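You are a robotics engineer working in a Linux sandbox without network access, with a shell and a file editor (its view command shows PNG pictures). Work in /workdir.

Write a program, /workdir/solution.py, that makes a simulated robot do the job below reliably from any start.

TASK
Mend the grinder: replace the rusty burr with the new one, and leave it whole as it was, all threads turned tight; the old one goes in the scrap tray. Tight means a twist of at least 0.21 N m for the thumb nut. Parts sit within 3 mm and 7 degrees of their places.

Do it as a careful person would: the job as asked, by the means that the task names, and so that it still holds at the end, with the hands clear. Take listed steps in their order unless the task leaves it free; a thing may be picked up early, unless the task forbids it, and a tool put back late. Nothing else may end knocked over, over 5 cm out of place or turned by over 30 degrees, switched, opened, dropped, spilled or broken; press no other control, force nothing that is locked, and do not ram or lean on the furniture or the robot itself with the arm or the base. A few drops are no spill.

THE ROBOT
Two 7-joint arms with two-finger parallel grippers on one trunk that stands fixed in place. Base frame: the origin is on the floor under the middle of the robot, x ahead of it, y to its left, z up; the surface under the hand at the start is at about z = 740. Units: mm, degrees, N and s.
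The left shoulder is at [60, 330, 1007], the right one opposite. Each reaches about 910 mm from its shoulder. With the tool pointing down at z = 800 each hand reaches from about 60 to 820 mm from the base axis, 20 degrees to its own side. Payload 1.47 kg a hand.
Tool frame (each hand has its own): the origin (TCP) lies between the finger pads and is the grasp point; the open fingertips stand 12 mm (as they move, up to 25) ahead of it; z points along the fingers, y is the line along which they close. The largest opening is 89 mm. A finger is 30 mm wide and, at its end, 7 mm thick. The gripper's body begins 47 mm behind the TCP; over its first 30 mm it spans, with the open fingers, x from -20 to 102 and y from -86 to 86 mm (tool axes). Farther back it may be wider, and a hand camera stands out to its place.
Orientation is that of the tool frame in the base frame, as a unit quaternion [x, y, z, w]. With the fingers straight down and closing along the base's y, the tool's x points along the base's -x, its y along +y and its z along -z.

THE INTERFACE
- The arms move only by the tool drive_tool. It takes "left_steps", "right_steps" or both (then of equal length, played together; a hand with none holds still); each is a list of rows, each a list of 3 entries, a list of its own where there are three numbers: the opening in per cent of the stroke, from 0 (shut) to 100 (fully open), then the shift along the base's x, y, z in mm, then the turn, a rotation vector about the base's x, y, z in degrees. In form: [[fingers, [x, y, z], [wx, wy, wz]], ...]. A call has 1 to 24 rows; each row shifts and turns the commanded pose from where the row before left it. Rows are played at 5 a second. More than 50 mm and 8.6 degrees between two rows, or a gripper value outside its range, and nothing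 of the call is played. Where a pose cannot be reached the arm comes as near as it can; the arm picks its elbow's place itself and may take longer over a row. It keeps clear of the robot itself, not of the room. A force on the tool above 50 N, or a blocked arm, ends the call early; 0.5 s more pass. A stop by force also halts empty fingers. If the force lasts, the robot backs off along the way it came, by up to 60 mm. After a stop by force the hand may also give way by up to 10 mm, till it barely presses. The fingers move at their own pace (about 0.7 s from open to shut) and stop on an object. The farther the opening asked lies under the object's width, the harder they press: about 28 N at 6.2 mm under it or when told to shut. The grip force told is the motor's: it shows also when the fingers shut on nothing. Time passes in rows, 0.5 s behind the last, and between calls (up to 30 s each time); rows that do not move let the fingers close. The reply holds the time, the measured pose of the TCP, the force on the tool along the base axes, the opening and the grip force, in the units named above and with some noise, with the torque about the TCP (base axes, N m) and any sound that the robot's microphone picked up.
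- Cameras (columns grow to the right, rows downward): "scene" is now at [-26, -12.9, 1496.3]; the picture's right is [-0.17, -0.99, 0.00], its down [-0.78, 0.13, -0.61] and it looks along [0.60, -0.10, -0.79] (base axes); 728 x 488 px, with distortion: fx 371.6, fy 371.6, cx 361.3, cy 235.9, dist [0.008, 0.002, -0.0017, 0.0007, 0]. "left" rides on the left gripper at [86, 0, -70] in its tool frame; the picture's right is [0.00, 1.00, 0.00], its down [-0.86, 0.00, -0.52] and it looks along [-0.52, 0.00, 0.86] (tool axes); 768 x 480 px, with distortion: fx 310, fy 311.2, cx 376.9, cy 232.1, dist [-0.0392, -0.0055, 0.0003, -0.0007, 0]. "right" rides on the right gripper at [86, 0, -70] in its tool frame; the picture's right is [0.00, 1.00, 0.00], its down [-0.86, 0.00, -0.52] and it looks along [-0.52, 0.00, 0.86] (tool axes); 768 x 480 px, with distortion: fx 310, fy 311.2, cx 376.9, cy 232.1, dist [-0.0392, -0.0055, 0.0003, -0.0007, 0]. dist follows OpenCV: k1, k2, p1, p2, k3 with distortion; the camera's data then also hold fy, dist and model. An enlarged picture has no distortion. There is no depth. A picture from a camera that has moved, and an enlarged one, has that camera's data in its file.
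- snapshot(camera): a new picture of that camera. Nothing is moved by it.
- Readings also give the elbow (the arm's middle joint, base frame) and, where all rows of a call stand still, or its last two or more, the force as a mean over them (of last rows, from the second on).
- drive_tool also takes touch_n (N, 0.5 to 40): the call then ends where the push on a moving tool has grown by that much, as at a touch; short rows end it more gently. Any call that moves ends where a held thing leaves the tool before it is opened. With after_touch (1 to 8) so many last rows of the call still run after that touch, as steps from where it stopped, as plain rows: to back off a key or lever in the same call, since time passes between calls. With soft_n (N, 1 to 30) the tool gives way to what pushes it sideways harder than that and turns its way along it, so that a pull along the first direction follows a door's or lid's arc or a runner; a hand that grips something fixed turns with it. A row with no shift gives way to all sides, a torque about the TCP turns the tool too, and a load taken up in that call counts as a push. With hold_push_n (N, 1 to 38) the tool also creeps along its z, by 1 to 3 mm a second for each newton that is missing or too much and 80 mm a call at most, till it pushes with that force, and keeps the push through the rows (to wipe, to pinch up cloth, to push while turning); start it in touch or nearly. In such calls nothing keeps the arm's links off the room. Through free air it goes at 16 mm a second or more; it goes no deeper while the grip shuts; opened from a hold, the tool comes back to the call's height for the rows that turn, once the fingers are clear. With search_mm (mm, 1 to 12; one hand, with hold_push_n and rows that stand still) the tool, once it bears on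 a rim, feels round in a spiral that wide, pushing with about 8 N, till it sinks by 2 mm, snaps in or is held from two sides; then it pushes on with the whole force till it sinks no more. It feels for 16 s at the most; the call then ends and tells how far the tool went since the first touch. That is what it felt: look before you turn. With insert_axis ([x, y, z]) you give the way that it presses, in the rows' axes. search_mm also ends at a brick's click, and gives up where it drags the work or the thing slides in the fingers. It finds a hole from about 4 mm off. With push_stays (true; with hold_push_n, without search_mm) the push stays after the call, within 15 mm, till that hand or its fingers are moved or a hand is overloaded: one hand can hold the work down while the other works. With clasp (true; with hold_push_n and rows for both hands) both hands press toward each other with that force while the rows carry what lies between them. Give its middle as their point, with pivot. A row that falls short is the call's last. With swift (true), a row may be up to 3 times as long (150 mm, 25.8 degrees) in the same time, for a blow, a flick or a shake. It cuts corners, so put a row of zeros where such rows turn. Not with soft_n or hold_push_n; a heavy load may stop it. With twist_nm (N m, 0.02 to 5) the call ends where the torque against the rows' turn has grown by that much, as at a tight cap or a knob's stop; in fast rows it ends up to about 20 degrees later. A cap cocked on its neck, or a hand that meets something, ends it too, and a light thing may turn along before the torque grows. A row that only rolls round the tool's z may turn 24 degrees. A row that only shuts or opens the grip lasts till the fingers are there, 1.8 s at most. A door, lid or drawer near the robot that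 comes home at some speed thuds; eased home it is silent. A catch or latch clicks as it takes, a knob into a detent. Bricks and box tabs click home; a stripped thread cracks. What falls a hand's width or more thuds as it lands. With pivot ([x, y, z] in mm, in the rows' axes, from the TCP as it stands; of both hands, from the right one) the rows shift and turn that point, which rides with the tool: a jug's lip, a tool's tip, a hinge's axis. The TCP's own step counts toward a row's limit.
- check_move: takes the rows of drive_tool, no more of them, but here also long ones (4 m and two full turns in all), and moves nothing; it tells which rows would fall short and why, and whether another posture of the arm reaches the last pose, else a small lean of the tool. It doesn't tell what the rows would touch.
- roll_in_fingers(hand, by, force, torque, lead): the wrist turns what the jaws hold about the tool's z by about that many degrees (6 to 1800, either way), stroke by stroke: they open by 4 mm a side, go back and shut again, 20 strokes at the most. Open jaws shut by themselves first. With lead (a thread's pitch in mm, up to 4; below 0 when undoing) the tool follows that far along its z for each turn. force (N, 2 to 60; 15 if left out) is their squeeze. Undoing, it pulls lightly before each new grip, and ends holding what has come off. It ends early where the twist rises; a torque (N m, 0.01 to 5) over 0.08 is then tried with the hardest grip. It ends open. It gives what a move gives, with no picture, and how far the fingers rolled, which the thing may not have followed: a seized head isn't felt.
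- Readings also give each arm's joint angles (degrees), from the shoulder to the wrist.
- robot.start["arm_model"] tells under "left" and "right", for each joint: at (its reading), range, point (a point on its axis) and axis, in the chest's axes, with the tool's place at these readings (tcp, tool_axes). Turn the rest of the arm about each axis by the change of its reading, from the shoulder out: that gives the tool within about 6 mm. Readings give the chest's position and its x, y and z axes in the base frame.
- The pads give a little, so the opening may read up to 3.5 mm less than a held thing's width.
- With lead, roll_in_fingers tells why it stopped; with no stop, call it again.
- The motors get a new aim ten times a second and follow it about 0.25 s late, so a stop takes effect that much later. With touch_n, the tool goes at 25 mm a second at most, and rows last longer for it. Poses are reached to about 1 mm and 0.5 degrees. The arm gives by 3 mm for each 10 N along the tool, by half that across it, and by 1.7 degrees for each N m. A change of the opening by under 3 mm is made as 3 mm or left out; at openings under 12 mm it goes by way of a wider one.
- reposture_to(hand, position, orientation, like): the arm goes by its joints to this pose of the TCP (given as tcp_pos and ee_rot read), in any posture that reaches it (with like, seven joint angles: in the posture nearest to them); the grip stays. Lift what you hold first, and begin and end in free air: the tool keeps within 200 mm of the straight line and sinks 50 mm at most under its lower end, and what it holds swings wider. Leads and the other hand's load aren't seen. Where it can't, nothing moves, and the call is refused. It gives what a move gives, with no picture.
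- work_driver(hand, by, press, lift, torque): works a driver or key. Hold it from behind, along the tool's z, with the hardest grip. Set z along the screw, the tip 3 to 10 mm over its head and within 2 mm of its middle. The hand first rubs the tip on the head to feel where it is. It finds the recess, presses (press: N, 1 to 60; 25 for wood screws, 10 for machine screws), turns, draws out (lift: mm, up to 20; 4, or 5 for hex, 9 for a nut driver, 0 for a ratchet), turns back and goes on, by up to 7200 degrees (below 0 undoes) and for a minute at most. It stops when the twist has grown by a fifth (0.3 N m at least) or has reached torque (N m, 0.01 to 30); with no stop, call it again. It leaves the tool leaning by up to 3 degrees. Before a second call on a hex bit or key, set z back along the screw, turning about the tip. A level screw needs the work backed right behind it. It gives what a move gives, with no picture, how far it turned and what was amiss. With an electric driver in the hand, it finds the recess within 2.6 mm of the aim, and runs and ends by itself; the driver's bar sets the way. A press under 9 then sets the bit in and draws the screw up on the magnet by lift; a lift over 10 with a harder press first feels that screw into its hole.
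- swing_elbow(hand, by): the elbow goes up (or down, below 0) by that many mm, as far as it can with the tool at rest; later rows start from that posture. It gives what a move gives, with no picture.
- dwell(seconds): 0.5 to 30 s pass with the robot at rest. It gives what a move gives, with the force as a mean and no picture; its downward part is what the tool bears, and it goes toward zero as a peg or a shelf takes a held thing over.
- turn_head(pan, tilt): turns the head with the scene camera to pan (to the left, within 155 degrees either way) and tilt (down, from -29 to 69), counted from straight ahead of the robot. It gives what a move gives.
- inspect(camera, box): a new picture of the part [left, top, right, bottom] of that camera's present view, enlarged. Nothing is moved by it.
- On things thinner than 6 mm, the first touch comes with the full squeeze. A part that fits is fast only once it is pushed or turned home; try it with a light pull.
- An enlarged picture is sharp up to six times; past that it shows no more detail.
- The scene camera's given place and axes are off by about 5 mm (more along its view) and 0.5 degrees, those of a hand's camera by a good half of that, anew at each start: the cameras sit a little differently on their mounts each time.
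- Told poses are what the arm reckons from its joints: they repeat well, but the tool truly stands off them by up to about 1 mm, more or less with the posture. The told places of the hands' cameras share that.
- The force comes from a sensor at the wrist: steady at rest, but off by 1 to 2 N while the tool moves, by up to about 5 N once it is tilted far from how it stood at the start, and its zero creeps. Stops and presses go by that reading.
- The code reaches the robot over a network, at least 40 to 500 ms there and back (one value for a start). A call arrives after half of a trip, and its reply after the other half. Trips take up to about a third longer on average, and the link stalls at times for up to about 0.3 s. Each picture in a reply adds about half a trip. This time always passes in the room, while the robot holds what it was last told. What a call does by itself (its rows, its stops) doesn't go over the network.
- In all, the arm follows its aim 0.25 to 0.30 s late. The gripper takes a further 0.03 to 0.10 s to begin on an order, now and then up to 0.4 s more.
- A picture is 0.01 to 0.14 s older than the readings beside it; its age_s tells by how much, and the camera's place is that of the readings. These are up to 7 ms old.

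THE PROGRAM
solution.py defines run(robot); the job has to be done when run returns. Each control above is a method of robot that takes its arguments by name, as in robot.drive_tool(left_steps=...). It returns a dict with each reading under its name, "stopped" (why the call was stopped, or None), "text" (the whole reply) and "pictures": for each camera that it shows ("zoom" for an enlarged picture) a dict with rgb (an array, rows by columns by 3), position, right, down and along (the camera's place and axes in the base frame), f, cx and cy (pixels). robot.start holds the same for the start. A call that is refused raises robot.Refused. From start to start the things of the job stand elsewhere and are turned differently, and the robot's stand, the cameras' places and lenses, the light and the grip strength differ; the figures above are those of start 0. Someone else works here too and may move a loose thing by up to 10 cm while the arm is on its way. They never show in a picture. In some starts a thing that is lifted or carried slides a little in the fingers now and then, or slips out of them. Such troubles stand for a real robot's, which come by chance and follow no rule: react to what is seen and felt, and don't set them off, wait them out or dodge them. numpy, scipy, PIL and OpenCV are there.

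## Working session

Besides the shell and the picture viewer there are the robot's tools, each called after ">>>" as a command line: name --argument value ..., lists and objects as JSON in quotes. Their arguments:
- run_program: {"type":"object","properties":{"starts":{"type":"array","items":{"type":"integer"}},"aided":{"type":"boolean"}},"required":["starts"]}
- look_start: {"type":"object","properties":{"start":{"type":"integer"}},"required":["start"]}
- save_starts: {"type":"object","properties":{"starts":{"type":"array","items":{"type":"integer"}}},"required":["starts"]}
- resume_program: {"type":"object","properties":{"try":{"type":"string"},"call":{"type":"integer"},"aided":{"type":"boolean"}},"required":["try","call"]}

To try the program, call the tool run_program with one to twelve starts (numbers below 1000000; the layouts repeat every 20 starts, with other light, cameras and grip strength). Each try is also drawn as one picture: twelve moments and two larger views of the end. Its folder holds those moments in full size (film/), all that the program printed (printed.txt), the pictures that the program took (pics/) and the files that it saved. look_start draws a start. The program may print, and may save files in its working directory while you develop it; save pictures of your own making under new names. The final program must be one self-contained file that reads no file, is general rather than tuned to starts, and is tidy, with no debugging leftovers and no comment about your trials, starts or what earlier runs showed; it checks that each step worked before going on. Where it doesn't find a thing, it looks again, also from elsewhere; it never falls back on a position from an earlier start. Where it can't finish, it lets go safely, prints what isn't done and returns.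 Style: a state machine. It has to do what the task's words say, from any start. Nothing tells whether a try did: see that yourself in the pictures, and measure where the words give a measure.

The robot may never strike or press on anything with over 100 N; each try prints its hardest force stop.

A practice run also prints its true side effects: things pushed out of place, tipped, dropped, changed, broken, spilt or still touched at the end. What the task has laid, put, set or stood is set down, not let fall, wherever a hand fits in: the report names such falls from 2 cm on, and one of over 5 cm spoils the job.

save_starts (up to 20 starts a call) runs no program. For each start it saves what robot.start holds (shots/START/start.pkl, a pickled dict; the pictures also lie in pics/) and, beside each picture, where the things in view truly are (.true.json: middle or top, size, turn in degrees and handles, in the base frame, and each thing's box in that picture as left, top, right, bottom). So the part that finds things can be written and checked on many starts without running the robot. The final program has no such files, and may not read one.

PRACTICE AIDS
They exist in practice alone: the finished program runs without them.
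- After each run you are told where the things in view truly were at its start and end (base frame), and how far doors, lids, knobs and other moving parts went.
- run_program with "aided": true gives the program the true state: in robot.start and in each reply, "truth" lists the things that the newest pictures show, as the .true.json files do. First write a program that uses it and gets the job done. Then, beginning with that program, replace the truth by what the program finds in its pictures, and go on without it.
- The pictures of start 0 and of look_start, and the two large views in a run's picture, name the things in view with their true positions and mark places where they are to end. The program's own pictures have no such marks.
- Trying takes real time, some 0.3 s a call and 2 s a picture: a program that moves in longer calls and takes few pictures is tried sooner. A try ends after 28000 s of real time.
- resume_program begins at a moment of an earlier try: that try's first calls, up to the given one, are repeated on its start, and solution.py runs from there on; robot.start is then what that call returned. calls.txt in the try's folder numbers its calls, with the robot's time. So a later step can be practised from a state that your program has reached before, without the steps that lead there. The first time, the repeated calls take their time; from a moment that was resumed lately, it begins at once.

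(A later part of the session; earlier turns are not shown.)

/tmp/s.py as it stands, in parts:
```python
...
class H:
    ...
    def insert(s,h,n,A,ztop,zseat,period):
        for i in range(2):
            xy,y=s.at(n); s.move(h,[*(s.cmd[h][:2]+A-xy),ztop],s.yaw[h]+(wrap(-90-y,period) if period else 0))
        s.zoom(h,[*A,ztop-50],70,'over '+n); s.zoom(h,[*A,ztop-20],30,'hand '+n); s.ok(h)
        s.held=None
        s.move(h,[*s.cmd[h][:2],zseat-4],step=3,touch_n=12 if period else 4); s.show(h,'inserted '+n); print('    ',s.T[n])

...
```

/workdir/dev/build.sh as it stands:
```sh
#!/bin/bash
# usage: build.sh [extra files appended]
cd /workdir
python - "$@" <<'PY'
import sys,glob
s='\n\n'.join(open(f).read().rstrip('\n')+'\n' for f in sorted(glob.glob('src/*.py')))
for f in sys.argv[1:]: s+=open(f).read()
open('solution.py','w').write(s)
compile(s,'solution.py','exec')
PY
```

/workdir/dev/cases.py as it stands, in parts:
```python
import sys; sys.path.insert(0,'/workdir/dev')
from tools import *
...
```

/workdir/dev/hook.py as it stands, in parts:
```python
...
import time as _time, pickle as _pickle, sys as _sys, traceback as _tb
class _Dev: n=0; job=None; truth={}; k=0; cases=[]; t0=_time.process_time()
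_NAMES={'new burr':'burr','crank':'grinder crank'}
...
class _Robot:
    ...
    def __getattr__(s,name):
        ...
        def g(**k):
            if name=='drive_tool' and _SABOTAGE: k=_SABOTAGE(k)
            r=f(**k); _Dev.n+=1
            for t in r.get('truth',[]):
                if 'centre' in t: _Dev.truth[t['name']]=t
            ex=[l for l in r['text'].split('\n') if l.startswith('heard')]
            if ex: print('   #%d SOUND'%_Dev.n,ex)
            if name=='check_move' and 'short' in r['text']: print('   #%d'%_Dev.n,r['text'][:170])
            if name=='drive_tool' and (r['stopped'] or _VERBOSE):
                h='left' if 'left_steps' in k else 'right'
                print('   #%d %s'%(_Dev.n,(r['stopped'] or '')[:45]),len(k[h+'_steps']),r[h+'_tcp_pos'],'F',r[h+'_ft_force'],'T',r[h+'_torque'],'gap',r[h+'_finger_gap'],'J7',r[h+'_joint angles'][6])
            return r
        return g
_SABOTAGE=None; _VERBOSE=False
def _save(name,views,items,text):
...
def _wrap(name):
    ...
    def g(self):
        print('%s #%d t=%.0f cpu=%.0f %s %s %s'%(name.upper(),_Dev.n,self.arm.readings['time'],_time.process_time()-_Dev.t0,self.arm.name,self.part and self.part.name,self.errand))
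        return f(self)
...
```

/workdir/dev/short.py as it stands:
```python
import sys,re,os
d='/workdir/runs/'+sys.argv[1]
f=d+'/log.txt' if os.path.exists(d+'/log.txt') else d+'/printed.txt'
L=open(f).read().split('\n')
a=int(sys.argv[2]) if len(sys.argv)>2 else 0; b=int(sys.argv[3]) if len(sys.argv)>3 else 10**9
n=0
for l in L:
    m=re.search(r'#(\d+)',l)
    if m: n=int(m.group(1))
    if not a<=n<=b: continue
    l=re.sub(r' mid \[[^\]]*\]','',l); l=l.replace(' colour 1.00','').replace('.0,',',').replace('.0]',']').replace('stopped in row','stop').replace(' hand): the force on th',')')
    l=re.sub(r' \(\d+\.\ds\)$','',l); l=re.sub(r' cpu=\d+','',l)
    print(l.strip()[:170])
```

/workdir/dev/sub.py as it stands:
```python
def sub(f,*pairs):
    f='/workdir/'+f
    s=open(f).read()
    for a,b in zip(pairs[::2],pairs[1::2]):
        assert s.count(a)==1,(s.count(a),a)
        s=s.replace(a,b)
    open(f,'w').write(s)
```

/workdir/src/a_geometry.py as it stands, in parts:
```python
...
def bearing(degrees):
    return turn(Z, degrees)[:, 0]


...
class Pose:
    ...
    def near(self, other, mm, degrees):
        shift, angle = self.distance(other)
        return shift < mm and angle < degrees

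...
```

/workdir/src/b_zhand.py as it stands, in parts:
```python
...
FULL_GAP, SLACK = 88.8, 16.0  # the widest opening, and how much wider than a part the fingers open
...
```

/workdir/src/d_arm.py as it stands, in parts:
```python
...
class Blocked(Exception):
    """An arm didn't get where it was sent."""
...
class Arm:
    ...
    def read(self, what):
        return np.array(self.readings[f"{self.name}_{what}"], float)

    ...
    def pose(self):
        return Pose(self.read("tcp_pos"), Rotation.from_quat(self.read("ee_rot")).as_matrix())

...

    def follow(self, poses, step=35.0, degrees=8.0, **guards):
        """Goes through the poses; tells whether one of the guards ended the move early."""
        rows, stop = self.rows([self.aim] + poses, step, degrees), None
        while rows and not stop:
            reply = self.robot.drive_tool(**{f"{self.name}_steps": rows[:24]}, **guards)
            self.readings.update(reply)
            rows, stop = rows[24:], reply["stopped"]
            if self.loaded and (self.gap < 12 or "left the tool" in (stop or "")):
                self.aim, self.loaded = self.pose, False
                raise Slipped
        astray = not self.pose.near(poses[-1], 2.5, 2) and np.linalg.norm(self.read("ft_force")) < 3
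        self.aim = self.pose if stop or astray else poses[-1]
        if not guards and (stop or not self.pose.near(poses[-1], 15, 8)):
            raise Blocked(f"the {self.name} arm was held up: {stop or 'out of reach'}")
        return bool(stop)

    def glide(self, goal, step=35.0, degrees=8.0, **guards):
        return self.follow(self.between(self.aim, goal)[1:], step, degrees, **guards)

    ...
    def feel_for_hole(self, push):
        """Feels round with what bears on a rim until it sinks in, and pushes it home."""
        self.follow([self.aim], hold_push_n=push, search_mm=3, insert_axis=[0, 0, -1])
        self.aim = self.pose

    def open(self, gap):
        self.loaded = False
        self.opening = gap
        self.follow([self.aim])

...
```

```bash
cd /workdir && cat > /tmp/e.py <<'EOF'
import sys,re; sys.path.insert(0,'/workdir/dev')
from sub import sub
def cut(f,a,b,new):
    p='/workdir/'+f; s=open(p).read(); i=s.index(a); j=s.index(b,i) if b else len(s)
    open(p,'w').write(s[:i]+new+s[j:])
cut('src/d_arm.py','    def follow(','    def glide(','''    def play(self, rows, **guards):
        """Plays rows; gives the reason why they were stopped, if they were."""
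        stop = None
        while rows and not stop:
            reply = self.robot.drive_tool(**{f"{self.name}_steps": rows[:24]}, **guards)
            self.readings.update(reply)
            rows, stop = rows[24:], reply["stopped"]
            if self.loaded and (self.gap < 12 or "left the tool" in (stop or "")):
                self.aim, self.loaded = self.pose, False
                raise Slipped
        return stop

    def follow(self, poses, step=35.0, degrees=8.0, **guards):
        """Goes through the poses; tells whether one of the guards ended the move early."""
        stop = self.play(self.rows([self.aim] + poses, step, degrees), **guards)
        astray = not self.pose.near(poses[-1], 2.5, 2) and np.linalg.norm(self.read("ft_force")) < 3
        self.aim = self.pose if stop or astray else poses[-1]
        if (stop and not guards) or not (stop or self.pose.near(poses[-1], 15, 8)):
            raise Blocked(f"the {self.name} arm was held up: {stop or 'out of reach'}")
        return bool(stop)

''')
sub('src/d_arm.py','self.follow([self.aim], hold_push_n','self.play(self.rows([self.aim] * 2, 1, 1), hold_push_n')
sub('dev/hook.py','''class _Dev:''','''_logf=open('log.txt','w'); _print=print
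def print(*a):
    _print(*a,file=_logf,flush=True)
    if not str(a[0]).startswith(' ') and not str(a[0]).split(' ')[0].isupper(): _print(*a)
class _Dev: state=None
class _Dev:''',
'''        print('%s #%d t=%.0f cpu''','''        _Dev.state=name; _ON_STATE(name)
        print('%s #%d t=%.0f cpu''',
'_SABOTAGE=None;','_ON_STATE=lambda n:None; _SABOTAGE=None;',
'''            if name=='drive_tool' and (r['stopped'] or _VERBOSE):''','''            if 'search_mm' in k: print('   #%d SEARCH'%_Dev.n,r['stopped'],'|',[l for l in r['text'].split('\\n') if not l.startswith(('left_','right_','chest','head','truth'))][:4])
            if name=='drive_tool' and (r['stopped'] or _VERBOSE or 'search_mm' in k or _Dev.state=='tighten'):''',
"r[h+'_joint angles'][6])","r[h+'_joint angles'][6])",
"class _Dev: n=0;","class _Dev: state=None; n=0;","class _Dev: state=None\n","")
open('/workdir/dev/sub.py','a').write('''
def cut(f,a,b,new):
    p='/workdir/'+f; s=open(p).read(); i=s.index(a); j=s.index(b,i) if b else len(s)
    open(p,'w').write(s[:i]+new+s[j:])
''')
EOF
python /tmp/e.py
cat > dev/offset.py <<'EOF'
_ho=hopper_offset; _rng=np.random.default_rng(int(_time.time()))
def hopper_offset(view,grinder):
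    o=_ho(view,grinder)
    if _Dev.state=='mount' and _Dev.first:
        _Dev.first=False; e=2.2*bearing(_rng.uniform(0,360)); print('   OFFSET',e.round(1)); o=o+e
    return o
def _ON_STATE(n): _Dev.first=True
EOF
cat > dev/drops.py <<'EOF'
_rng=np.random.default_rng(int(_time.time()))
_Dev.left=None; _Dev.drops=0
_P={'thumb nut':0.5,'crank':0.5,'rusty burr':0.5,'new burr':0.5}; _MAXDROPS=4
def _where(job):  # distance along the loaded path
    return _rng.uniform(10,330)
def _ON_STATE(n):
    if n=='lift':
        _Dev.left=_where(_Dev.job) if _Dev.drops<_MAXDROPS and _rng.random()<_P[_Dev.job.part.name] else None
def _SABOTAGE(k):
    arm=_Dev.job.arm; key=arm.name+'_steps'
    if _Dev.left is None or not arm.loaded or _Dev.state not in('lift','carry') or key not in k: return k
    rows=k[key]
    for i,r in enumerate(rows):
        _Dev.left-=np.linalg.norm(r[1])
        if _Dev.left<0 and i<19:
            o=100*(arm.gap+10)/FULL_GAP; z=[0,0,0]
            _Dev.left=None; _Dev.drops+=1
            print('   DROP',_Dev.job.part.name,'at',(arm.aim.t+np.sum([q[1] for q in rows[:i+1]],axis=0)).round())
            _Dev.job.robot._r.drive_tool(**{key:rows[:i]+[[o,r[1],r[2]],[o,z,z],[o,z,z]]})
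            return {key:[[0,z,z]]}
    return k
EOF
dev/build.sh dev/hook.py dev/offset.py
```

```text
(no output)
```

>>> run_program --starts '[5,6,1]' --aided true

```text
start 5: the program ran to its end; ended at 508 s after 267 calls; force stops 0; side effects: none; picture: runs/018_start5/film.png
truly, at the start (base frame, mm): burr middle [622.0, 189.0, 768.0], turned -166.0 degrees; grinder crank middle [570.0, 2.0, 897.0], turned -90.0 degrees; thumb nut middle [570.0, 40.0, 903.0], turned -90.0 degrees; rusty burr middle [570.0, 40.0, 848.0], turned -90.0 degrees; scrap top [499.0, -178.0, 744.0], turned -81.0 degrees; scrap tray middle [499.0, -178.0, 751.0], turned -81.0 degrees
truly, at the end (base frame, mm): burr middle [570.0, 40.0, 848.0], turned 180.0 degrees; grinder crank middle [569.0, 3.0, 897.0], turned -91.0 degrees; thumb nut middle [570.0, 40.0, 903.0], turned -112.0 degrees; rusty burr middle [499.0, -177.0, 772.0], turned -91.0 degrees; scrap top [499.0, -178.0, 744.0], turned -81.0 degrees
The grinder is mended.

start 6: the program ran to its end; ended at 474 s after 278 calls; force stops 0; side effects: none; picture: runs/018_start6/film.png
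truly, at the start (base frame, mm): burr middle [645.0, 174.0, 768.0], turned -82.0 degrees; grinder crank middle [570.0, 2.0, 897.0], turned -90.0 degrees; thumb nut middle [570.0, 40.0, 903.0], turned -90.0 degrees; rusty burr middle [570.0, 40.0, 848.0], turned -90.0 degrees; scrap top [475.0, -134.0, 744.0], turned -85.0 degrees; scrap tray middle [475.0, -134.0, 751.0], turned -85.0 degrees
truly, at the end (base frame, mm): burr middle [570.0, 40.0, 848.0], turned -90.0 degrees; grinder crank middle [569.0, 3.0, 897.0], turned -91.0 degrees; thumb nut middle [570.0, 40.0, 903.0], turned 9.0 degrees; rusty burr middle [477.0, -137.0, 772.0], turned -89.0 degrees; scrap top [475.0, -134.0, 744.0], turned -85.0 degrees
The grinder is mended.

start 1: the program ran to its end; ended at 1304 s after 692 calls; force stops 0; side effects: none; picture: runs/018_start1/film.png
truly, at the start (base frame, mm): burr middle [671.0, -85.0, 768.0], turned 172.0 degrees; grinder crank middle [570.0, 2.0, 897.0], turned -90.0 degrees; thumb nut middle [570.0, 40.0, 903.0], turned -90.0 degrees; rusty burr middle [570.0, 40.0, 848.0], turned -90.0 degrees; scrap top [543.0, -192.0, 744.0], turned -61.0 degrees; scrap tray middle [543.0, -192.0, 751.0], turned -61.0 degrees
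truly, at the end (base frame, mm): burr middle [671.0, -85.0, 768.0], turned 172.0 degrees; grinder crank middle [391.0, -53.0, 761.0], turned -89.0 degrees; thumb nut middle [411.0, 90.0, 747.0], turned 151.0 degrees; rusty burr middle [570.0, 40.0, 848.0], turned -90.0 degrees; scrap top [543.0, -192.0, 744.0], turned -61.0 degrees
The rusty burr slipped out of the fingers.
Giving up: the rusty burr was not found.
Not done: the rusty burr in the scrap tray, the new burr on the shaft, the crank on the shaft, the thumb nut on and tight.
```

```bash
cd /workdir; for s in 5 6; do python dev/short.py 018_start$s 140 | grep -v "^plan\|^LIFT\|^CARRY\|confirm" | awk '/^MOUNT/{p=1} /^CHECK/{p=0} p' | cut -c1-260; done; grep -m1 SEARCH runs/018_start5/log.txt; python dev/short.py 018_start1 115 160 | cut -c1-150 | head -20
```

```text
MOUNT #160 t=298 left new burr shaft
m038 #161 measure_hold new burr 0.74 [570.1 39.1 922.7 yaw 0.5 tilt 0.4] TRUE [571, 39, 950] yaw -179.0 tilt 0
m039 #161 hopper_offset hopper 0.81 [569.0 39.7 740.6 yaw -0.5 tilt 0]
OFFSET [-2.1 -0.7  0. ]
hopper trim [-4.84 -0.41  0.  ]
MOUNT #182 t=333 left crank shaft
m045 #183 measure_hold crank 0.72 [568.9 40.0 923.9 yaw -89.8 tilt 0.5] TRUE [570, 2, 944] yaw -89.0 tilt 1
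m046 #183 hopper_offset hopper 0.91 [569.3 39.7 740.6 yaw -0.5 tilt 0]
OFFSET [-2.2  0.2  0. ]
hopper trim [-1.92 -0.21  0.  ]
MOUNT #202 t=359 left thumb nut shaft
m052 #203 measure_hold thumb nut 0.86 [569.2 39.4 922.3 yaw 0.1 tilt 0.2] TRUE [570, 39, 930] yaw -90.0 tilt 1
m053 #203 hopper_offset hopper 0.88 [569.4 39.5 740.6 yaw -0.5 tilt 0]
OFFSET [-0.7 -2.1  0. ]
hopper trim [-0.49 -2.46  0.  ]
#206 stop 7 (left) 15 [569, 35.6, 941.2] F [0.2, 0, 0.1] T [0, 0.02, 0] gap 28.8 J7 -85.2
#207 SEARCH stop 1 (left hand): it sank and bears again, or is held from two sides; the commanded pose is now the measured one | ['time: 369.1', "left joints allow a turn
#207 stop 1 (left hand): it sank and bea 1 [569.6, 39.5, 932.6] F [1.4, 0.4, 0.2] T [0.01, 0.09, 0.02] gap 28.8 J7 -85.3
SCREW #208 t=370 left thumb nut shaft
#248 stop 20 (left hand): the torque gre 20 [570.9, 40, 924] F [0.9, 0.5, -0.4] T [-0.02, 0.02, -0.08] gap 28.8 J7 -138.9
TIGHTEN #248 t=479 left thumb nut shaft
#249  1 [570.9, 39.9, 924.1] F [0, 0, -0.3] T [0.01, 0.01, 0.01] gap 45.3 J7 -138.3
#250  2 [569.1, 37, 925.2] F [0.1, 0, -0.3] T [0.01, 0.02, 0.01] gap 45.3 J7 -138.1
#251  11 [569.1, 36.8, 925.2] F [0, -0.2, -0.3] T [0.02, 0.01, 0] gap 45.3 J7 87.0
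#252  1 [569.2, 37.3, 925.2] F [-0.2, 0.1, -0.3] T [0, 0.02, 0.01] gap 28.8 J7 86.9
#253  2 [569.1, 37.3, 925.1] F [-0.3, -0.2, -0.5] T [-0.01, 0.06, 0.09] gap 28.8 J7 84.6
#254  2 [569, 37.3, 925.1] F [-0.9, 0.3, 0.6] T [-0.04, 0.09, 0.12] gap 28.8 J7 82.4
#255  2 [568.9, 37.4, 925.1] F [0.8, -0.1, -0.7] T [0.1, 0.02, 0.07] gap 28.8 J7 80.2
#256  2 [568.9, 37.4, 925.1] F [-1.1, 0.3, -0.2] T [-0.05, 0.05, 0.17] gap 28.8 J7 77.9
#257  2 [568.8, 37.4, 925.1] F [0.1, 0.2, -0.4] T [-0.03, 0.15, 0.14] gap 28.8 J7 75.7
#258  2 [568.8, 37.5, 925.1] F [0.1, -0.2, -0.2] T [0.16, 0.2, 0.12] gap 28.8 J7 73.6
#259  2 [568.7, 37.5, 925.1] F [1.8, -0.8, -0.4] T [0.12, 0.12, 0.19] gap 28.8 J7 71.2
#260  2 [568.7, 37.5, 925.1] F [-2.3, 0, 0.9] T [0.06, -0.01, 0.29] gap 28.8 J7 69.1
#261  2 [568.3, 37.6, 925.2] F [0.6, -0.1, -0.3] T [0.04, 0.1, 0.27] gap 28.8 J7 66.1
#262  2 [568.3, 37.7, 925.2] F [0.2, 0.4, -0.6] T [-0.18, -0.1, 0.25] gap 29.1 J7 63.5
#263  2 [568.2, 37.6, 925.2] F [-0.3, 0.2, -0.4] T [0.03, 0.15, 0.4] gap 29.1 J7 61.8
#264  1 [568.3, 37.5, 925.4] F [0.1, 0.1, -0.3] T [-0.02, 0.03, 0.01] gap 45.3 J7 61.3
#265  3 [568.5, 37.5, 975.3] F [0.1, 0.2, -0.6] T [-0.03, 0.02, 0] gap 45.3 J7 63.3
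m054 #266 hopper_offset hopper 0.91 [569.0 39.3 740.6 yaw -0.5 tilt 0]
hopper trim [0.3  1.89 0.  ]
FINISH #266 t=502 left thumb nut shaft
The grinder is mended.

MOUNT #154 t=264 left new burr shaft
m038 #155 measure_hold new burr 0.76 [569.2 38.4 922.8 yaw -0.2 tilt 0.1] TRUE [570, 40, 950] yaw -90.0 tilt 0
m039 #155 hopper_offset hopper 0.84 [569.7 37.8 740.9 yaw -0.3 tilt 0]
OFFSET [-2.1 -0.7  0. ]
hopper trim [-1.82 -1.37  0.  ]
MOUNT #189 t=312 left crank shaft
m052 #190 measure_hold crank 0.72 [569.4 37.2 923.5 yaw -90.4 tilt 0.6] TRUE [570, 1, 944] yaw -90.0 tilt 1
m053 #190 hopper_offset hopper 0.90 [569.5 37.9 740.9 yaw -0.3 tilt 0]
OFFSET [-2.2  0.2  0. ]
hopper trim [-2.27  0.04  0.  ]
MOUNT #209 t=336 left thumb nut shaft
m059 #210 measure_hold thumb nut 0.78 [569.7 36.2 921.7 yaw 119.0 tilt 1.6] TRUE [571, 40, 927] yaw 29.0 tilt 1
m060 #210 hopper_offset hopper 0.86 [569.7 38.0 740.9 yaw -0.3 tilt 0]
OFFSET [-0.7 -2.1  0. ]
hopper trim [-0.67 -2.09  0.  ]
#214 stop 11 (left hand): the force on t 15 [569.3, 37, 936.8] F [-0.4, 0.5, -0.1] T [-0.04, -0.07, -0.01] gap 28.8 J7 -90.5
SCREW #215 t=343 left thumb nut shaft
#260 stop 20 (left hand): the torque gre 20 [572.3, 39.1, 927.3] F [-0.7, 0.7, -0.3] T [-0.04, -0.11, -0.05] gap 28.8 J7 -144.3
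TIGHTEN #260 t=450 left thumb nut shaft
#261  1 [572.4, 39, 927.5] F [-0.9, 0.3, -0.3] T [-0.05, -0.13, -0.02] gap 45.1 J7 -144.3
#262  2 [568.7, 35.9, 926.9] F [-0.8, -0.3, -0.1] T [0.04, -0.12, -0.01] gap 45.1 J7 -143.7
#263  11 [569.5, 36.2, 927.4] F [-0.7, 0.3, -0.2] T [-0.04, -0.11, -0.02] gap 45.1 J7 79.2
#264  1 [569.2, 36.4, 927.1] F [-1.9, 0.3, -0.1] T [0.03, -0.16, -0.03] gap 28.8 J7 79.1
#265  2 [569.1, 36.5, 927.1] F [-1.6, 0.4, -0.3] T [-0.05, -0.09, 0.09] gap 28.8 J7 76.8
#266  2 [569, 36.5, 927.1] F [-0.5, 0.1, -0.1] T [0.04, -0.06, 0.06] gap 28.8 J7 74.7
#267  2 [568.9, 36.3, 927] F [-1.3, 0.4, -0.1] T [-0.04, -0.11, 0.14] gap 28.8 J7 72.4
#268  2 [568.8, 36.4, 927] F [-2.2, 0.2, 0.1] T [-0.04, -0.17, 0.12] gap 28.8 J7 70.2
#269  2 [568.7, 36.4, 927] F [-1.2, -0.4, -0.2] T [0, -0.22, 0.19] gap 28.8 J7 67.9
#270  2 [568.6, 36.5, 927] F [-4.5, 1.3, 1] T [0.03, -0.08, 0.2] gap 28.8 J7 65.6
#271  2 [568.6, 36.5, 927] F [-4.5, 1.8, 0.6] T [-0.03, -0.08, 0.26] gap 28.8 J7 63.5
#272  2 [568.5, 36.5, 927] F [-4, 0.9, 0.3] T [-0.02, -0.09, 0.3] gap 29.2 J7 61.1
#273  2 [568.4, 36.5, 926.9] F [-4.7, 2.4, 0.3] T [-0.05, -0.11, 0.32] gap 29.2 J7 59.3
#274  2 [568, 36.6, 926.8] F [-4.8, 2, 1] T [0.12, -0.02, 0.38] gap 29.2 J7 57.1
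#275  1 [568, 36.5, 926.8] F [-0.8, -0.2, -0.3] T [0.03, -0.12, -0.02] gap 45.1 J7 57.1
#276  3 [569, 36.7, 977.4] F [-0.7, 0.1, -0.7] T [-0.01, -0.09, -0.01] gap 45.1 J7 58.5
m061 #277 hopper_offset hopper 0.92 [570.3 37.4 740.9 yaw -0.3 tilt 0]
hopper trim [1.26 1.46 0.  ]
FINISH #277 t=469 left thumb nut shaft
The grinder is mended.

   #207 SEARCH stopped in row 1 (left hand): it sank and bears again, or is held from two sides; the commanded pose is now the measured one | ['time: 369.1', "left joints allow a turn about the tool's z of: [100.0, -280.0]", 'the left tool went since the first touch: [0.3, 3.9, -8.7]', 'stopped in row 1 (left hand): it sank and bears again, or is held from two sides; the commanded pose is now the measured one']
CHECK #117 t=219 left crank table
m032 #118 confirm crank 0.75 [390.4 -14.0 740.2 yaw -88.6 tilt 0.4] TRUE [391, -53, 761] yaw -89.0 tilt 0
TAKE #118 t=219 left rusty burr tray
plan right from [571.  41. 881.] spin -90 lean 0 to [ 542. -190.  805.] spin -90 lean 0 goal [542.1 -189.7 744.7 yaw -90.0 tilt 0] cost 0.0
m033 #125 hopper_offset hopper 0.91 [569.9 38.6 740.7 yaw -0.1 tilt 0]
hopper trim [-0.87 -2.06  0.  ]
m034 #125 confirm rusty burr 0.51 [570.0 38.5 820.5 yaw -89.6 tilt 0.2] TRUE [570, 40, 848] yaw -90.0 tilt 0
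m035 #128 hopper_offset hopper 0.88 [570.2 38.2 740.7 yaw -0.1 tilt 0]
hopper trim [ 0.28 -0.31  0.  ]
m036 #128 confirm rusty burr 0.51 [570.1 38.3 820.2 yaw -89.1 tilt 0.3] TRUE [570, 40, 848] yaw -90.0 tilt 0
LIFT #130 t=238 right rusty burr tray
#131 stop 7 (right hand): the held thing 21 [570.1, 37, 907.8] F [-1.2, 0.4, -0.2] T [-0.16, 0.02, -0.13] gap 10.0 J7 -72.1
The rusty burr slipped out of the fingers.
RECOVER #131 t=240 right rusty burr tray
m037 #145 hopper_offset hopper 0.94 [569.9 38.6 740.7 yaw -0.1 tilt 0]
m038 #145 hopper_offset hopper 0.93 [570.3 39.9 740.7 yaw -0.1 tilt 0]
m039 #145 hopper_offset hopper 0.89 [570.0 39.1 740.7 yaw -0.1 tilt 0]
m040 #145 search_hopper rusty burr 0.41 [570.5 37.7 820.8 yaw -89.4 tilt 0.4] TRUE [570, 40, 848] yaw -90.0 tilt 0
m041 #145 search_hopper rusty burr 0.17 [570.0 39.1 854.7 yaw -3.7 tilt 28.4] TRUE [570, 40, 848] yaw -90.0 tilt 0
FIND #145 t=263 right rusty burr None
```

```bash
cd /workdir && ls && wc -l src/*.py dev/*.py && cat dev/build.sh && cat src/0_head.py src/a_geometry.py src/b_models.py
```

```text
dev
pics
runs
shots
solution.py
src
start0
    16 src/0_head.py
   222 src/a_geometry.py
   177 src/b_models.py
    53 src/b_zhand.py
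   316 src/c_vision.py
   144 src/d_arm.py
   122 src/e_plan.py
    76 src/f_world.py
   598 src/g_job.py
   151 dev/aided.py
   110 dev/base.py
    34 dev/cases.py
    36 dev/dims.py
    47 dev/dims2.py
    36 dev/dims3.py
    21 dev/drops.py
    89 dev/hook.py
    55 dev/lib.py
    16 dev/mont.py
     7 dev/offset.py
    13 dev/short.py
    11 dev/sub.py
    28 dev/t_scene.py
    21 dev/tools.py
     1 dev/verbose.py
  2400 total
#!/bin/bash
# usage: build.sh [extra files appended]
cd /workdir
python - "$@" <<'PY'
import sys,glob
s='\n\n'.join(open(f).read().rstrip('\n')+'\n' for f in sorted(glob.glob('src/*.py')))
for f in sys.argv[1:]: s+=open(f).read()
open('solution.py','w').write(s)
compile(s,'solution.py','exec')
PY
"""Mend the grinder: swap the rusty burr for the new one and put everything back, tight."""

from collections import namedtuple
from copy import copy
from functools import cache, cached_property
from itertools import islice, product

import cv2
import numpy as np
from scipy.spatial import ConvexHull
from scipy.spatial.transform import Rotation, Slerp

ROOM = np.array([[150.0, -750.0], [1100.0, 750.0]])  # the corners of the floor plan that is mapped
WORKPLACE = np.array([560.0, 0.0])  # the middle of what both hands can reach
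TABLE = 740.0  # its height, until it has been felt
ROOM_CORNERS = np.array([[x, y, TABLE] for x, y in product(*ROOM.T)])
# ----------------------------------------------------------------------------- geometry

X, Y, Z = np.eye(3)


def unit(v):
    return v / np.maximum(np.linalg.norm(v, axis=-1, keepdims=True), 1e-9)


def wrap(angle, period=360.0):
    return (angle + period / 2) % period - period / 2


def turn(axis, degrees):
    return Rotation.from_rotvec(np.asarray(axis, float) * degrees, degrees=True).as_matrix()


def rotvec(matrix):
    return Rotation.from_matrix(matrix).as_rotvec(degrees=True)


def heading(v):
    return np.degrees(np.arctan2(v[1], v[0]))


def bearing(degrees):
    return turn(Z, degrees)[:, 0]


def angle_between(a, b):
    return np.degrees(np.arccos(np.clip(unit(a) @ unit(b), -1, 1)))


def swing(a, b):
    """The shortest rotation that takes direction a to direction b."""
    return turn(unit(np.cross(a, b)), angle_between(a, b))


def at_height(p, z):
    return np.array([p[0], p[1], z], float)


def apart(a, b):
    """Distance in the plane of the table."""
    return float(np.hypot(a[0] - b[0], a[1] - b[1]))


class Pose:
    """A rigid placement: rotation R and origin t."""

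    def __init__(self, t=(0, 0, 0), R=np.eye(3)):
        self.t, self.R = np.array(t, float), np.array(R, float)

    def __matmul__(self, other):
        return Pose(self.R @ other.t + self.t, self.R @ other.R)

    def __call__(self, points):
        return np.asarray(points, float) @ self.R.T + self.t

    def inverse(self):
        return Pose(-self.R.T @ self.t, self.R.T)

    def shifted(self, by):
        return Pose(self.t + by, self.R)

    def nudged(self, step, about):
        """Shifted by step[:3] and turned by step[3:] (radians) about a point."""
        R = Rotation.from_rotvec(step[3:]).as_matrix()
        return Pose(R @ (self.t - about) + about + step[:3], R @ self.R)

    def distance(self, other):
        """In mm and in degrees."""
        return float(np.linalg.norm(self.t - other.t)), float(np.linalg.norm(rotvec(self.R @ other.R.T)))

    def near(self, other, mm, degrees):
        shift, angle = self.distance(other)
        return shift < mm and angle < degrees

    @property
    def axis(self):
        return self.R[:, 2]

    @property
    def tilt(self):
        return angle_between(self.axis, Z)

    @property
    def yaw(self):
        return heading(self.R[:, 0])


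def upright(p, yaw=0.0):
    return Pose(p, turn(Z, yaw))


def at_level(pose, z):
    return Pose(at_height(pose.t, z), pose.R)


class Shape:
    """A rigid thing: the edges that show in pictures, its convex solids and its surface."""

    def __init__(self, spacing=1.5):
        self.spacing = spacing
        self.points, self.tangents = np.zeros((0, 3)), np.zeros((0, 3))
        self.surface = np.zeros((0, 3))
        self.cones, self.solids = [], []

    def line(self, a, b):
        a, b = np.array(a, float), np.array(b, float)
        n = max(1, round(np.linalg.norm(b - a) / self.spacing))
        self.points = np.vstack([self.points, a + np.outer((np.arange(n) + 0.5) / n, b - a)])
        self.tangents = np.vstack([self.tangents, np.tile(unit(b - a), (n, 1))])

    def loop(self, corners):
        for a, b in zip(corners, np.roll(corners, -1, axis=0)):
            self.line(a, b)

    def circle(self, r, z, x=0.0):
        n = max(16, round(2 * np.pi * r / self.spacing))
        self.loop(polygon(r / np.cos(np.pi / n), z, n) + x * X)

    def solid(self, lower, upper, hollow=False):
        """The convex body between two like rings of corners."""
        planes = ConvexHull(np.vstack([lower, upper])).equations
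        self.solids.append((np.unique(planes.round(4), axis=0), hollow))
        step = 2 * self.spacing
        patches = [(lower, upper)]
        if not hollow:
            patches += [(ring, np.tile(ring.mean(0), (len(ring), 1))) for ring in (lower, upper)]
        for a, b in patches:
            rungs = int(np.linalg.norm(b - a, axis=1).max() / step) + 2
            for ring in np.linspace(a, b, rungs):
                ahead = np.roll(ring, -1, axis=0)
                n = int(np.linalg.norm(ahead - ring, axis=1).max() / step) + 1
                self.surface = np.vstack([self.surface, *np.linspace(ring, ahead, n, endpoint=False)])

    def lathe(self, profile, x=0.0, hollow=False, outline=True):
        """A body of revolution through the (radius, height) pairs of its profile."""
        for (r0, z0), (r1, z1) in zip(profile, profile[1:]):
            self.solid(polygon(r0, z0, 20) + x * X, polygon(r1, z1, 20) + x * X, hollow)
            if outline:
                self.cones.append((x * X + z0 * Z, r0, z1 - z0, r1))

    def box(self, low, high, outline=True):
        (x0, y0, z0), (x1, y1, z1) = low, high
        lower, upper = (np.array([[x0, y0, z], [x1, y0, z], [x1, y1, z], [x0, y1, z]], float) for z in (z0, z1))
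        self.solid(lower, upper)
        if outline:
            self.loop(lower)
            self.loop(upper)

    def add(self, other, pose):
        """Takes in another shape that stands upright at a pose."""
        self.points = np.vstack([self.points, pose(other.points)])
        self.tangents = np.vstack([self.tangents, other.tangents @ pose.R.T])
        self.surface = np.vstack([self.surface, pose(other.surface)])
        self.cones += [(pose(foot), *rest) for foot, *rest in other.cones]
        for planes, hollow in other.solids:
            normals = planes[:, :3] @ pose.R.T
            self.solids.append((np.c_[normals, planes[:, 3] - normals @ pose.t], hollow))

    @cached_property
    def middle(self):
        return (self.surface.min(0) + self.surface.max(0)) / 2

    @cached_property
    def radius(self):
        return float(np.linalg.norm(self.surface - self.middle, axis=1).max())

    @cached_property
    def sparse(self):
        """Some hundreds of the surface's points, evenly spread."""
        _, first = np.unique(np.round(self.surface / (self.radius / 8)), axis=0, return_index=True)
        return self.surface[first]

    def outline(self, eye):
        """Edge points and tangents that are not hidden by the shape itself, seen from eye."""
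        points, tangents = [self.points], [self.tangents]
        for foot, r0, height, r1 in self.cones:
            e = eye - foot
            reach = (r0 + (r1 - r0) * e[2] / height) / max(np.hypot(e[0], e[1]), 1e-6)
            if abs(reach) < 1:
                n = max(1, round(np.hypot(r1 - r0, height) / self.spacing))
                for side in (-1, 1):
                    angle = np.arctan2(e[1], e[0]) + side * np.arccos(reach)
                    out = np.array([np.cos(angle), np.sin(angle), 0])
                    along = (r1 - r0) * out + height * Z
                    points.append(foot + r0 * out + np.outer((np.arange(n) + 0.5) / n, along))
                    tangents.append(np.tile(unit(along), (n, 1)))
        points, tangents = np.vstack(points), np.vstack(tangents)
        seen = ~self.hides(points, eye)
        return points[seen], tangents[seen]

    def holds(self, points, margin):
        """Whether any of the points lies in the shape or within a margin of it."""
        return any(((points @ planes[:, :3].T + planes[:, 3]).max(1) < margin).any() for planes, _ in self.solids)

    def hides(self, points, eye):
        """Which points lie behind the shape, seen from eye (all in the shape's frame)."""
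        hidden = np.zeros(len(points), bool)
        for planes, hollow in self.solids:
            room = -planes[:, 3] - points @ planes[:, :3].T - 0.12
            rate = (eye - points) @ planes[:, :3].T
            t = room / np.where(np.abs(rate) < 1e-9, 1e-9, rate)
            enter = np.maximum(np.where(rate < -1e-9, t, 0).max(1), 0)
            crossed = enter < np.where(rate >= -1e-9, t, 1).min(1)
            hidden |= crossed & (room.min(1) < -1) if hollow else crossed
        return hidden


def polygon(r, z, n, phase=0.0):
    angles = np.radians(phase) + np.arange(n) * 2 * np.pi / n
    return np.stack([r * np.cos(angles), r * np.sin(angles), np.full(n, float(z))], axis=1)


def square(side, z):
    return polygon(side / np.sqrt(2), z, 4, 45)


def disc(radius):
    return cv2.getStructuringElement(cv2.MORPH_ELLIPSE, (2 * radius + 1, 2 * radius + 1))
# ----------------------------------------------------------------------------- the things

# Sizes in mm. Each thing has its origin in the middle of its underside and z along its axis.
BORE, STUD_TOP, HOPPER_RIM, HOPPER_TOP, PITCH = 10.8, 171.0, 55.9, 115.9, 1.25
TRAY_INSIDE, TRAY_FLOOR = np.array([62.0, 47.0]), 4.0


def hopper_shape():
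    shape = Shape(1.5)
    for wall in (0, 4.2):
        profile = [(24 - wall, 77.5), (30.8 - wall, 105.2), (HOPPER_RIM - wall, HOPPER_TOP)]
        shape.lathe(profile, hollow=True, outline=False)
        shape.circle(*profile[-1])
    return shape


def shaft_shape():
    shape = Shape(1.0)
    shape.box((-5, -5, 80), (5, 5, 153), outline=False)
    shape.lathe([(4, 153), (4, STUD_TOP)], outline=False)
    return shape


def housing_shape():
    shape = Shape(2.0)
    for half, low, high, edge in ((61, 0, 8, 4), (55, 8, 70, None), (60, 70, 77.5, 75.5)):
        shape.box((-half, -half, low), (half, half, high), outline=False)
        if edge:
            shape.loop(square(2 * half, edge))
    shape.box((-13, -85, 0), (13, 85, 10), outline=False)  # the clamps
    shape.box((-77, -10, 12), (-55, 10, 34), outline=False)  # the drawer's knob
    shape.add(HOPPER, Pose())
    shape.add(SHAFT, Pose())
    return shape


def burr_shape(rim, tooth):
    shape = Shape(1.0)
    shape.lathe([(12.7, 0), (rim - tooth - 0.1, 22), (12, 28)], outline=False)
    shape.lathe([(12, 28), (12, 56)])
    shape.cones.append((np.zeros(3), 13.6, 22, rim + 0.7 * tooth))
    for r, z in ((13.4, 0), (12, 28), (12, 56)):
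        shape.circle(r, z)
    for z in (0, 56):
        shape.loop(square(BORE, z))
    teeth = rim + tooth * np.cos(np.radians(16 * (np.arange(96) * 3.75 - 4.45)))
    shape.loop(polygon(1, 0, 96) * teeth[:, None] + 22 * Z)
    shape.surface = np.vstack([shape.surface, polygon(rim + tooth, 22, 64)])
    return shape


def crank_shape():
    shape = Shape(1.0)
    shape.lathe([(13, 0), (13, 20)])
    shape.box((10, -6, 0.3), (83, 6, 6))
    shape.lathe([(7, 6), (11, 16), (11.9, 34), (8, 42)], x=75.8)
    shape.circle(8, 42, x=75.8)
    for z in (0, 20):
        shape.circle(13, z)
        shape.loop(square(BORE, z))
    return shape


def nut_shape():
    shape = Shape(1.0)
    rings = [polygon(14.9, z, 12) for z in (4.8, 15)]
    shape.solid(*rings)
    shape.cones.append((4.8 * Z, 14.7, 10.2, 14.7))
    shape.lathe([(9.6, 0), (9.6, 4.8)])
    for ring in rings + [polygon(9.9, z, 12) for z in (0, 4.7)]:
        shape.loop(ring)
    for r, z in ((5.4, 0), (4.4, 15)):
        shape.circle(r, z)
    return shape


def tray_shape():
    shape = Shape(2.0)
    corners = np.array([[1, 1], [-1, 1], [-1, -1], [1, -1]])
    arcs = polygon(10, 0, 16, 11.25) + np.repeat(np.c_[corners * (TRAY_INSIDE - 7), [0] * 4], 4, axis=0)
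    shape.solid(arcs, arcs + 22 * Z, hollow=True)
    shape.solid(arcs, arcs + TRAY_FLOOR * Z)
    return shape


def leaflet_shape():
    """A sheet that leans back along x on its stand."""
    shape = Shape(4.0)
    sheet = np.array([[0, -210, 0], [0, 210, 0], [135, 210, 265], [135, -210, 265]], float)
    shape.solid(sheet, sheet * [0, 1, 0] + [193, 0, 0] + sheet * [0, 0, 1])
    shape.loop(sheet)
    return shape


HOPPER, SHAFT = hopper_shape(), shaft_shape()
HOUSING = housing_shape()


class Thing:
    """Something in the room: its shape, the ways it can lie and where it was last seen."""

    def __init__(self, name, shape, period, lying=(), paint=None):
        self.name, self.shape, self.period, self.paint = name, shape, period, paint
        self.rests = [np.eye(3), *lying]
        self.pose = None

    @property
    def middle(self):
        return self.pose(self.shape.middle)

    @property
    def bottom(self):
        return self.pose(self.shape.surface)[:, 2].min()

    def laid(self, R, point):
        """The pose turned by R that has its middle over a point and its lowest part level with it."""
        middle = R @ self.shape.middle
        return Pose(point - [middle[0], middle[1], (self.shape.surface @ R[2]).min()], R)

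    def lyings(self, rest, point):
        """Its poses over a point in one of its ways to lie, at all headings."""
        period = self.period if abs(rest[2, 2]) > 0.99 else 360
        count = int(np.ceil(np.radians(period) * self.shape.radius / 3.5))
        return [self.laid(turn(Z, yaw) @ rest, point) for yaw in np.arange(count) * period / count]

    def turned(self, angles):
        """Its pose, turned about its own axis by each of the angles."""
        return [self.pose @ Pose(R=turn(Z, angle)) for angle in angles]

    def tumbles(self, step=22):
        """Orientations of every kind, about step degrees apart."""
        rolls = np.arange(0, 360, step) if self.period == 360 else (0,)
        for tilt in np.linspace(0, 180, 180 // step + 1):
            count = max(1, round(360 * np.sin(np.radians(tilt)) / step))
            for yaw, roll in product(np.arange(count) * 360 / count, rolls):
                yield turn(Z, yaw) @ turn(Y, tilt) @ turn(Z, roll)


class Part(Thing):
    """A part of the grinder: where the fingers can take it and how high it sits on the shaft."""

    def __init__(self, name, shape, period, lying, paint, sites, seat):
        super().__init__(name, shape, period, lying, paint)
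        self.grasps, self.seat = list(grasps_at(sites)), seat


Site = namedtuple("Site", "middle width closings")


def make_parts():
    """The thumb nut, the crank, the rusty burr and the new burr."""
    neck = [Site(45 * Z, 24, np.arange(0, 360, 15)), Site(22 * Z, 50, np.arange(0, 360, 45))]
    on_side = [turn(Y, tilt) for tilt in (62, 112, 180)]
    return (
        Part("thumb nut", nut_shape(), 30, [turn(Y, 90) @ turn(Z, 15), turn(Y, 180)], is_brass,
             [Site(10 * Z, 29, np.arange(15, 360, 30))], 156),
        Part("crank", crank_shape(), 360, [turn(X, 90), turn(X, -90)], is_black,
             [Site(13.5 * Z, 26, np.arange(0, 360, 30)), Site(27 * Z + 75.8 * X, 24, np.arange(0, 360, 30))], 136),
        Part("rusty burr", burr_shape(24.3, 0.35), 90, on_side, is_red, neck, 80),
        Part("new burr", burr_shape(24.3, 1.2), 90, on_side, is_grey, neck, 80))


# Paints: tests on hue (degrees), saturation and brightness (0 to 1).
def is_brass(hue, saturation, value):
    return (hue > 33) & (hue < 68) & (saturation > 0.5)


def is_black(hue, saturation, value):
    return value < 0.3


def is_red(hue, saturation, value):
    return ((hue < 33) | (hue > 335)) & (saturation > 0.4)


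def is_grey(hue, saturation, value):
    return (saturation < 0.35) & (value > 0.2)
```

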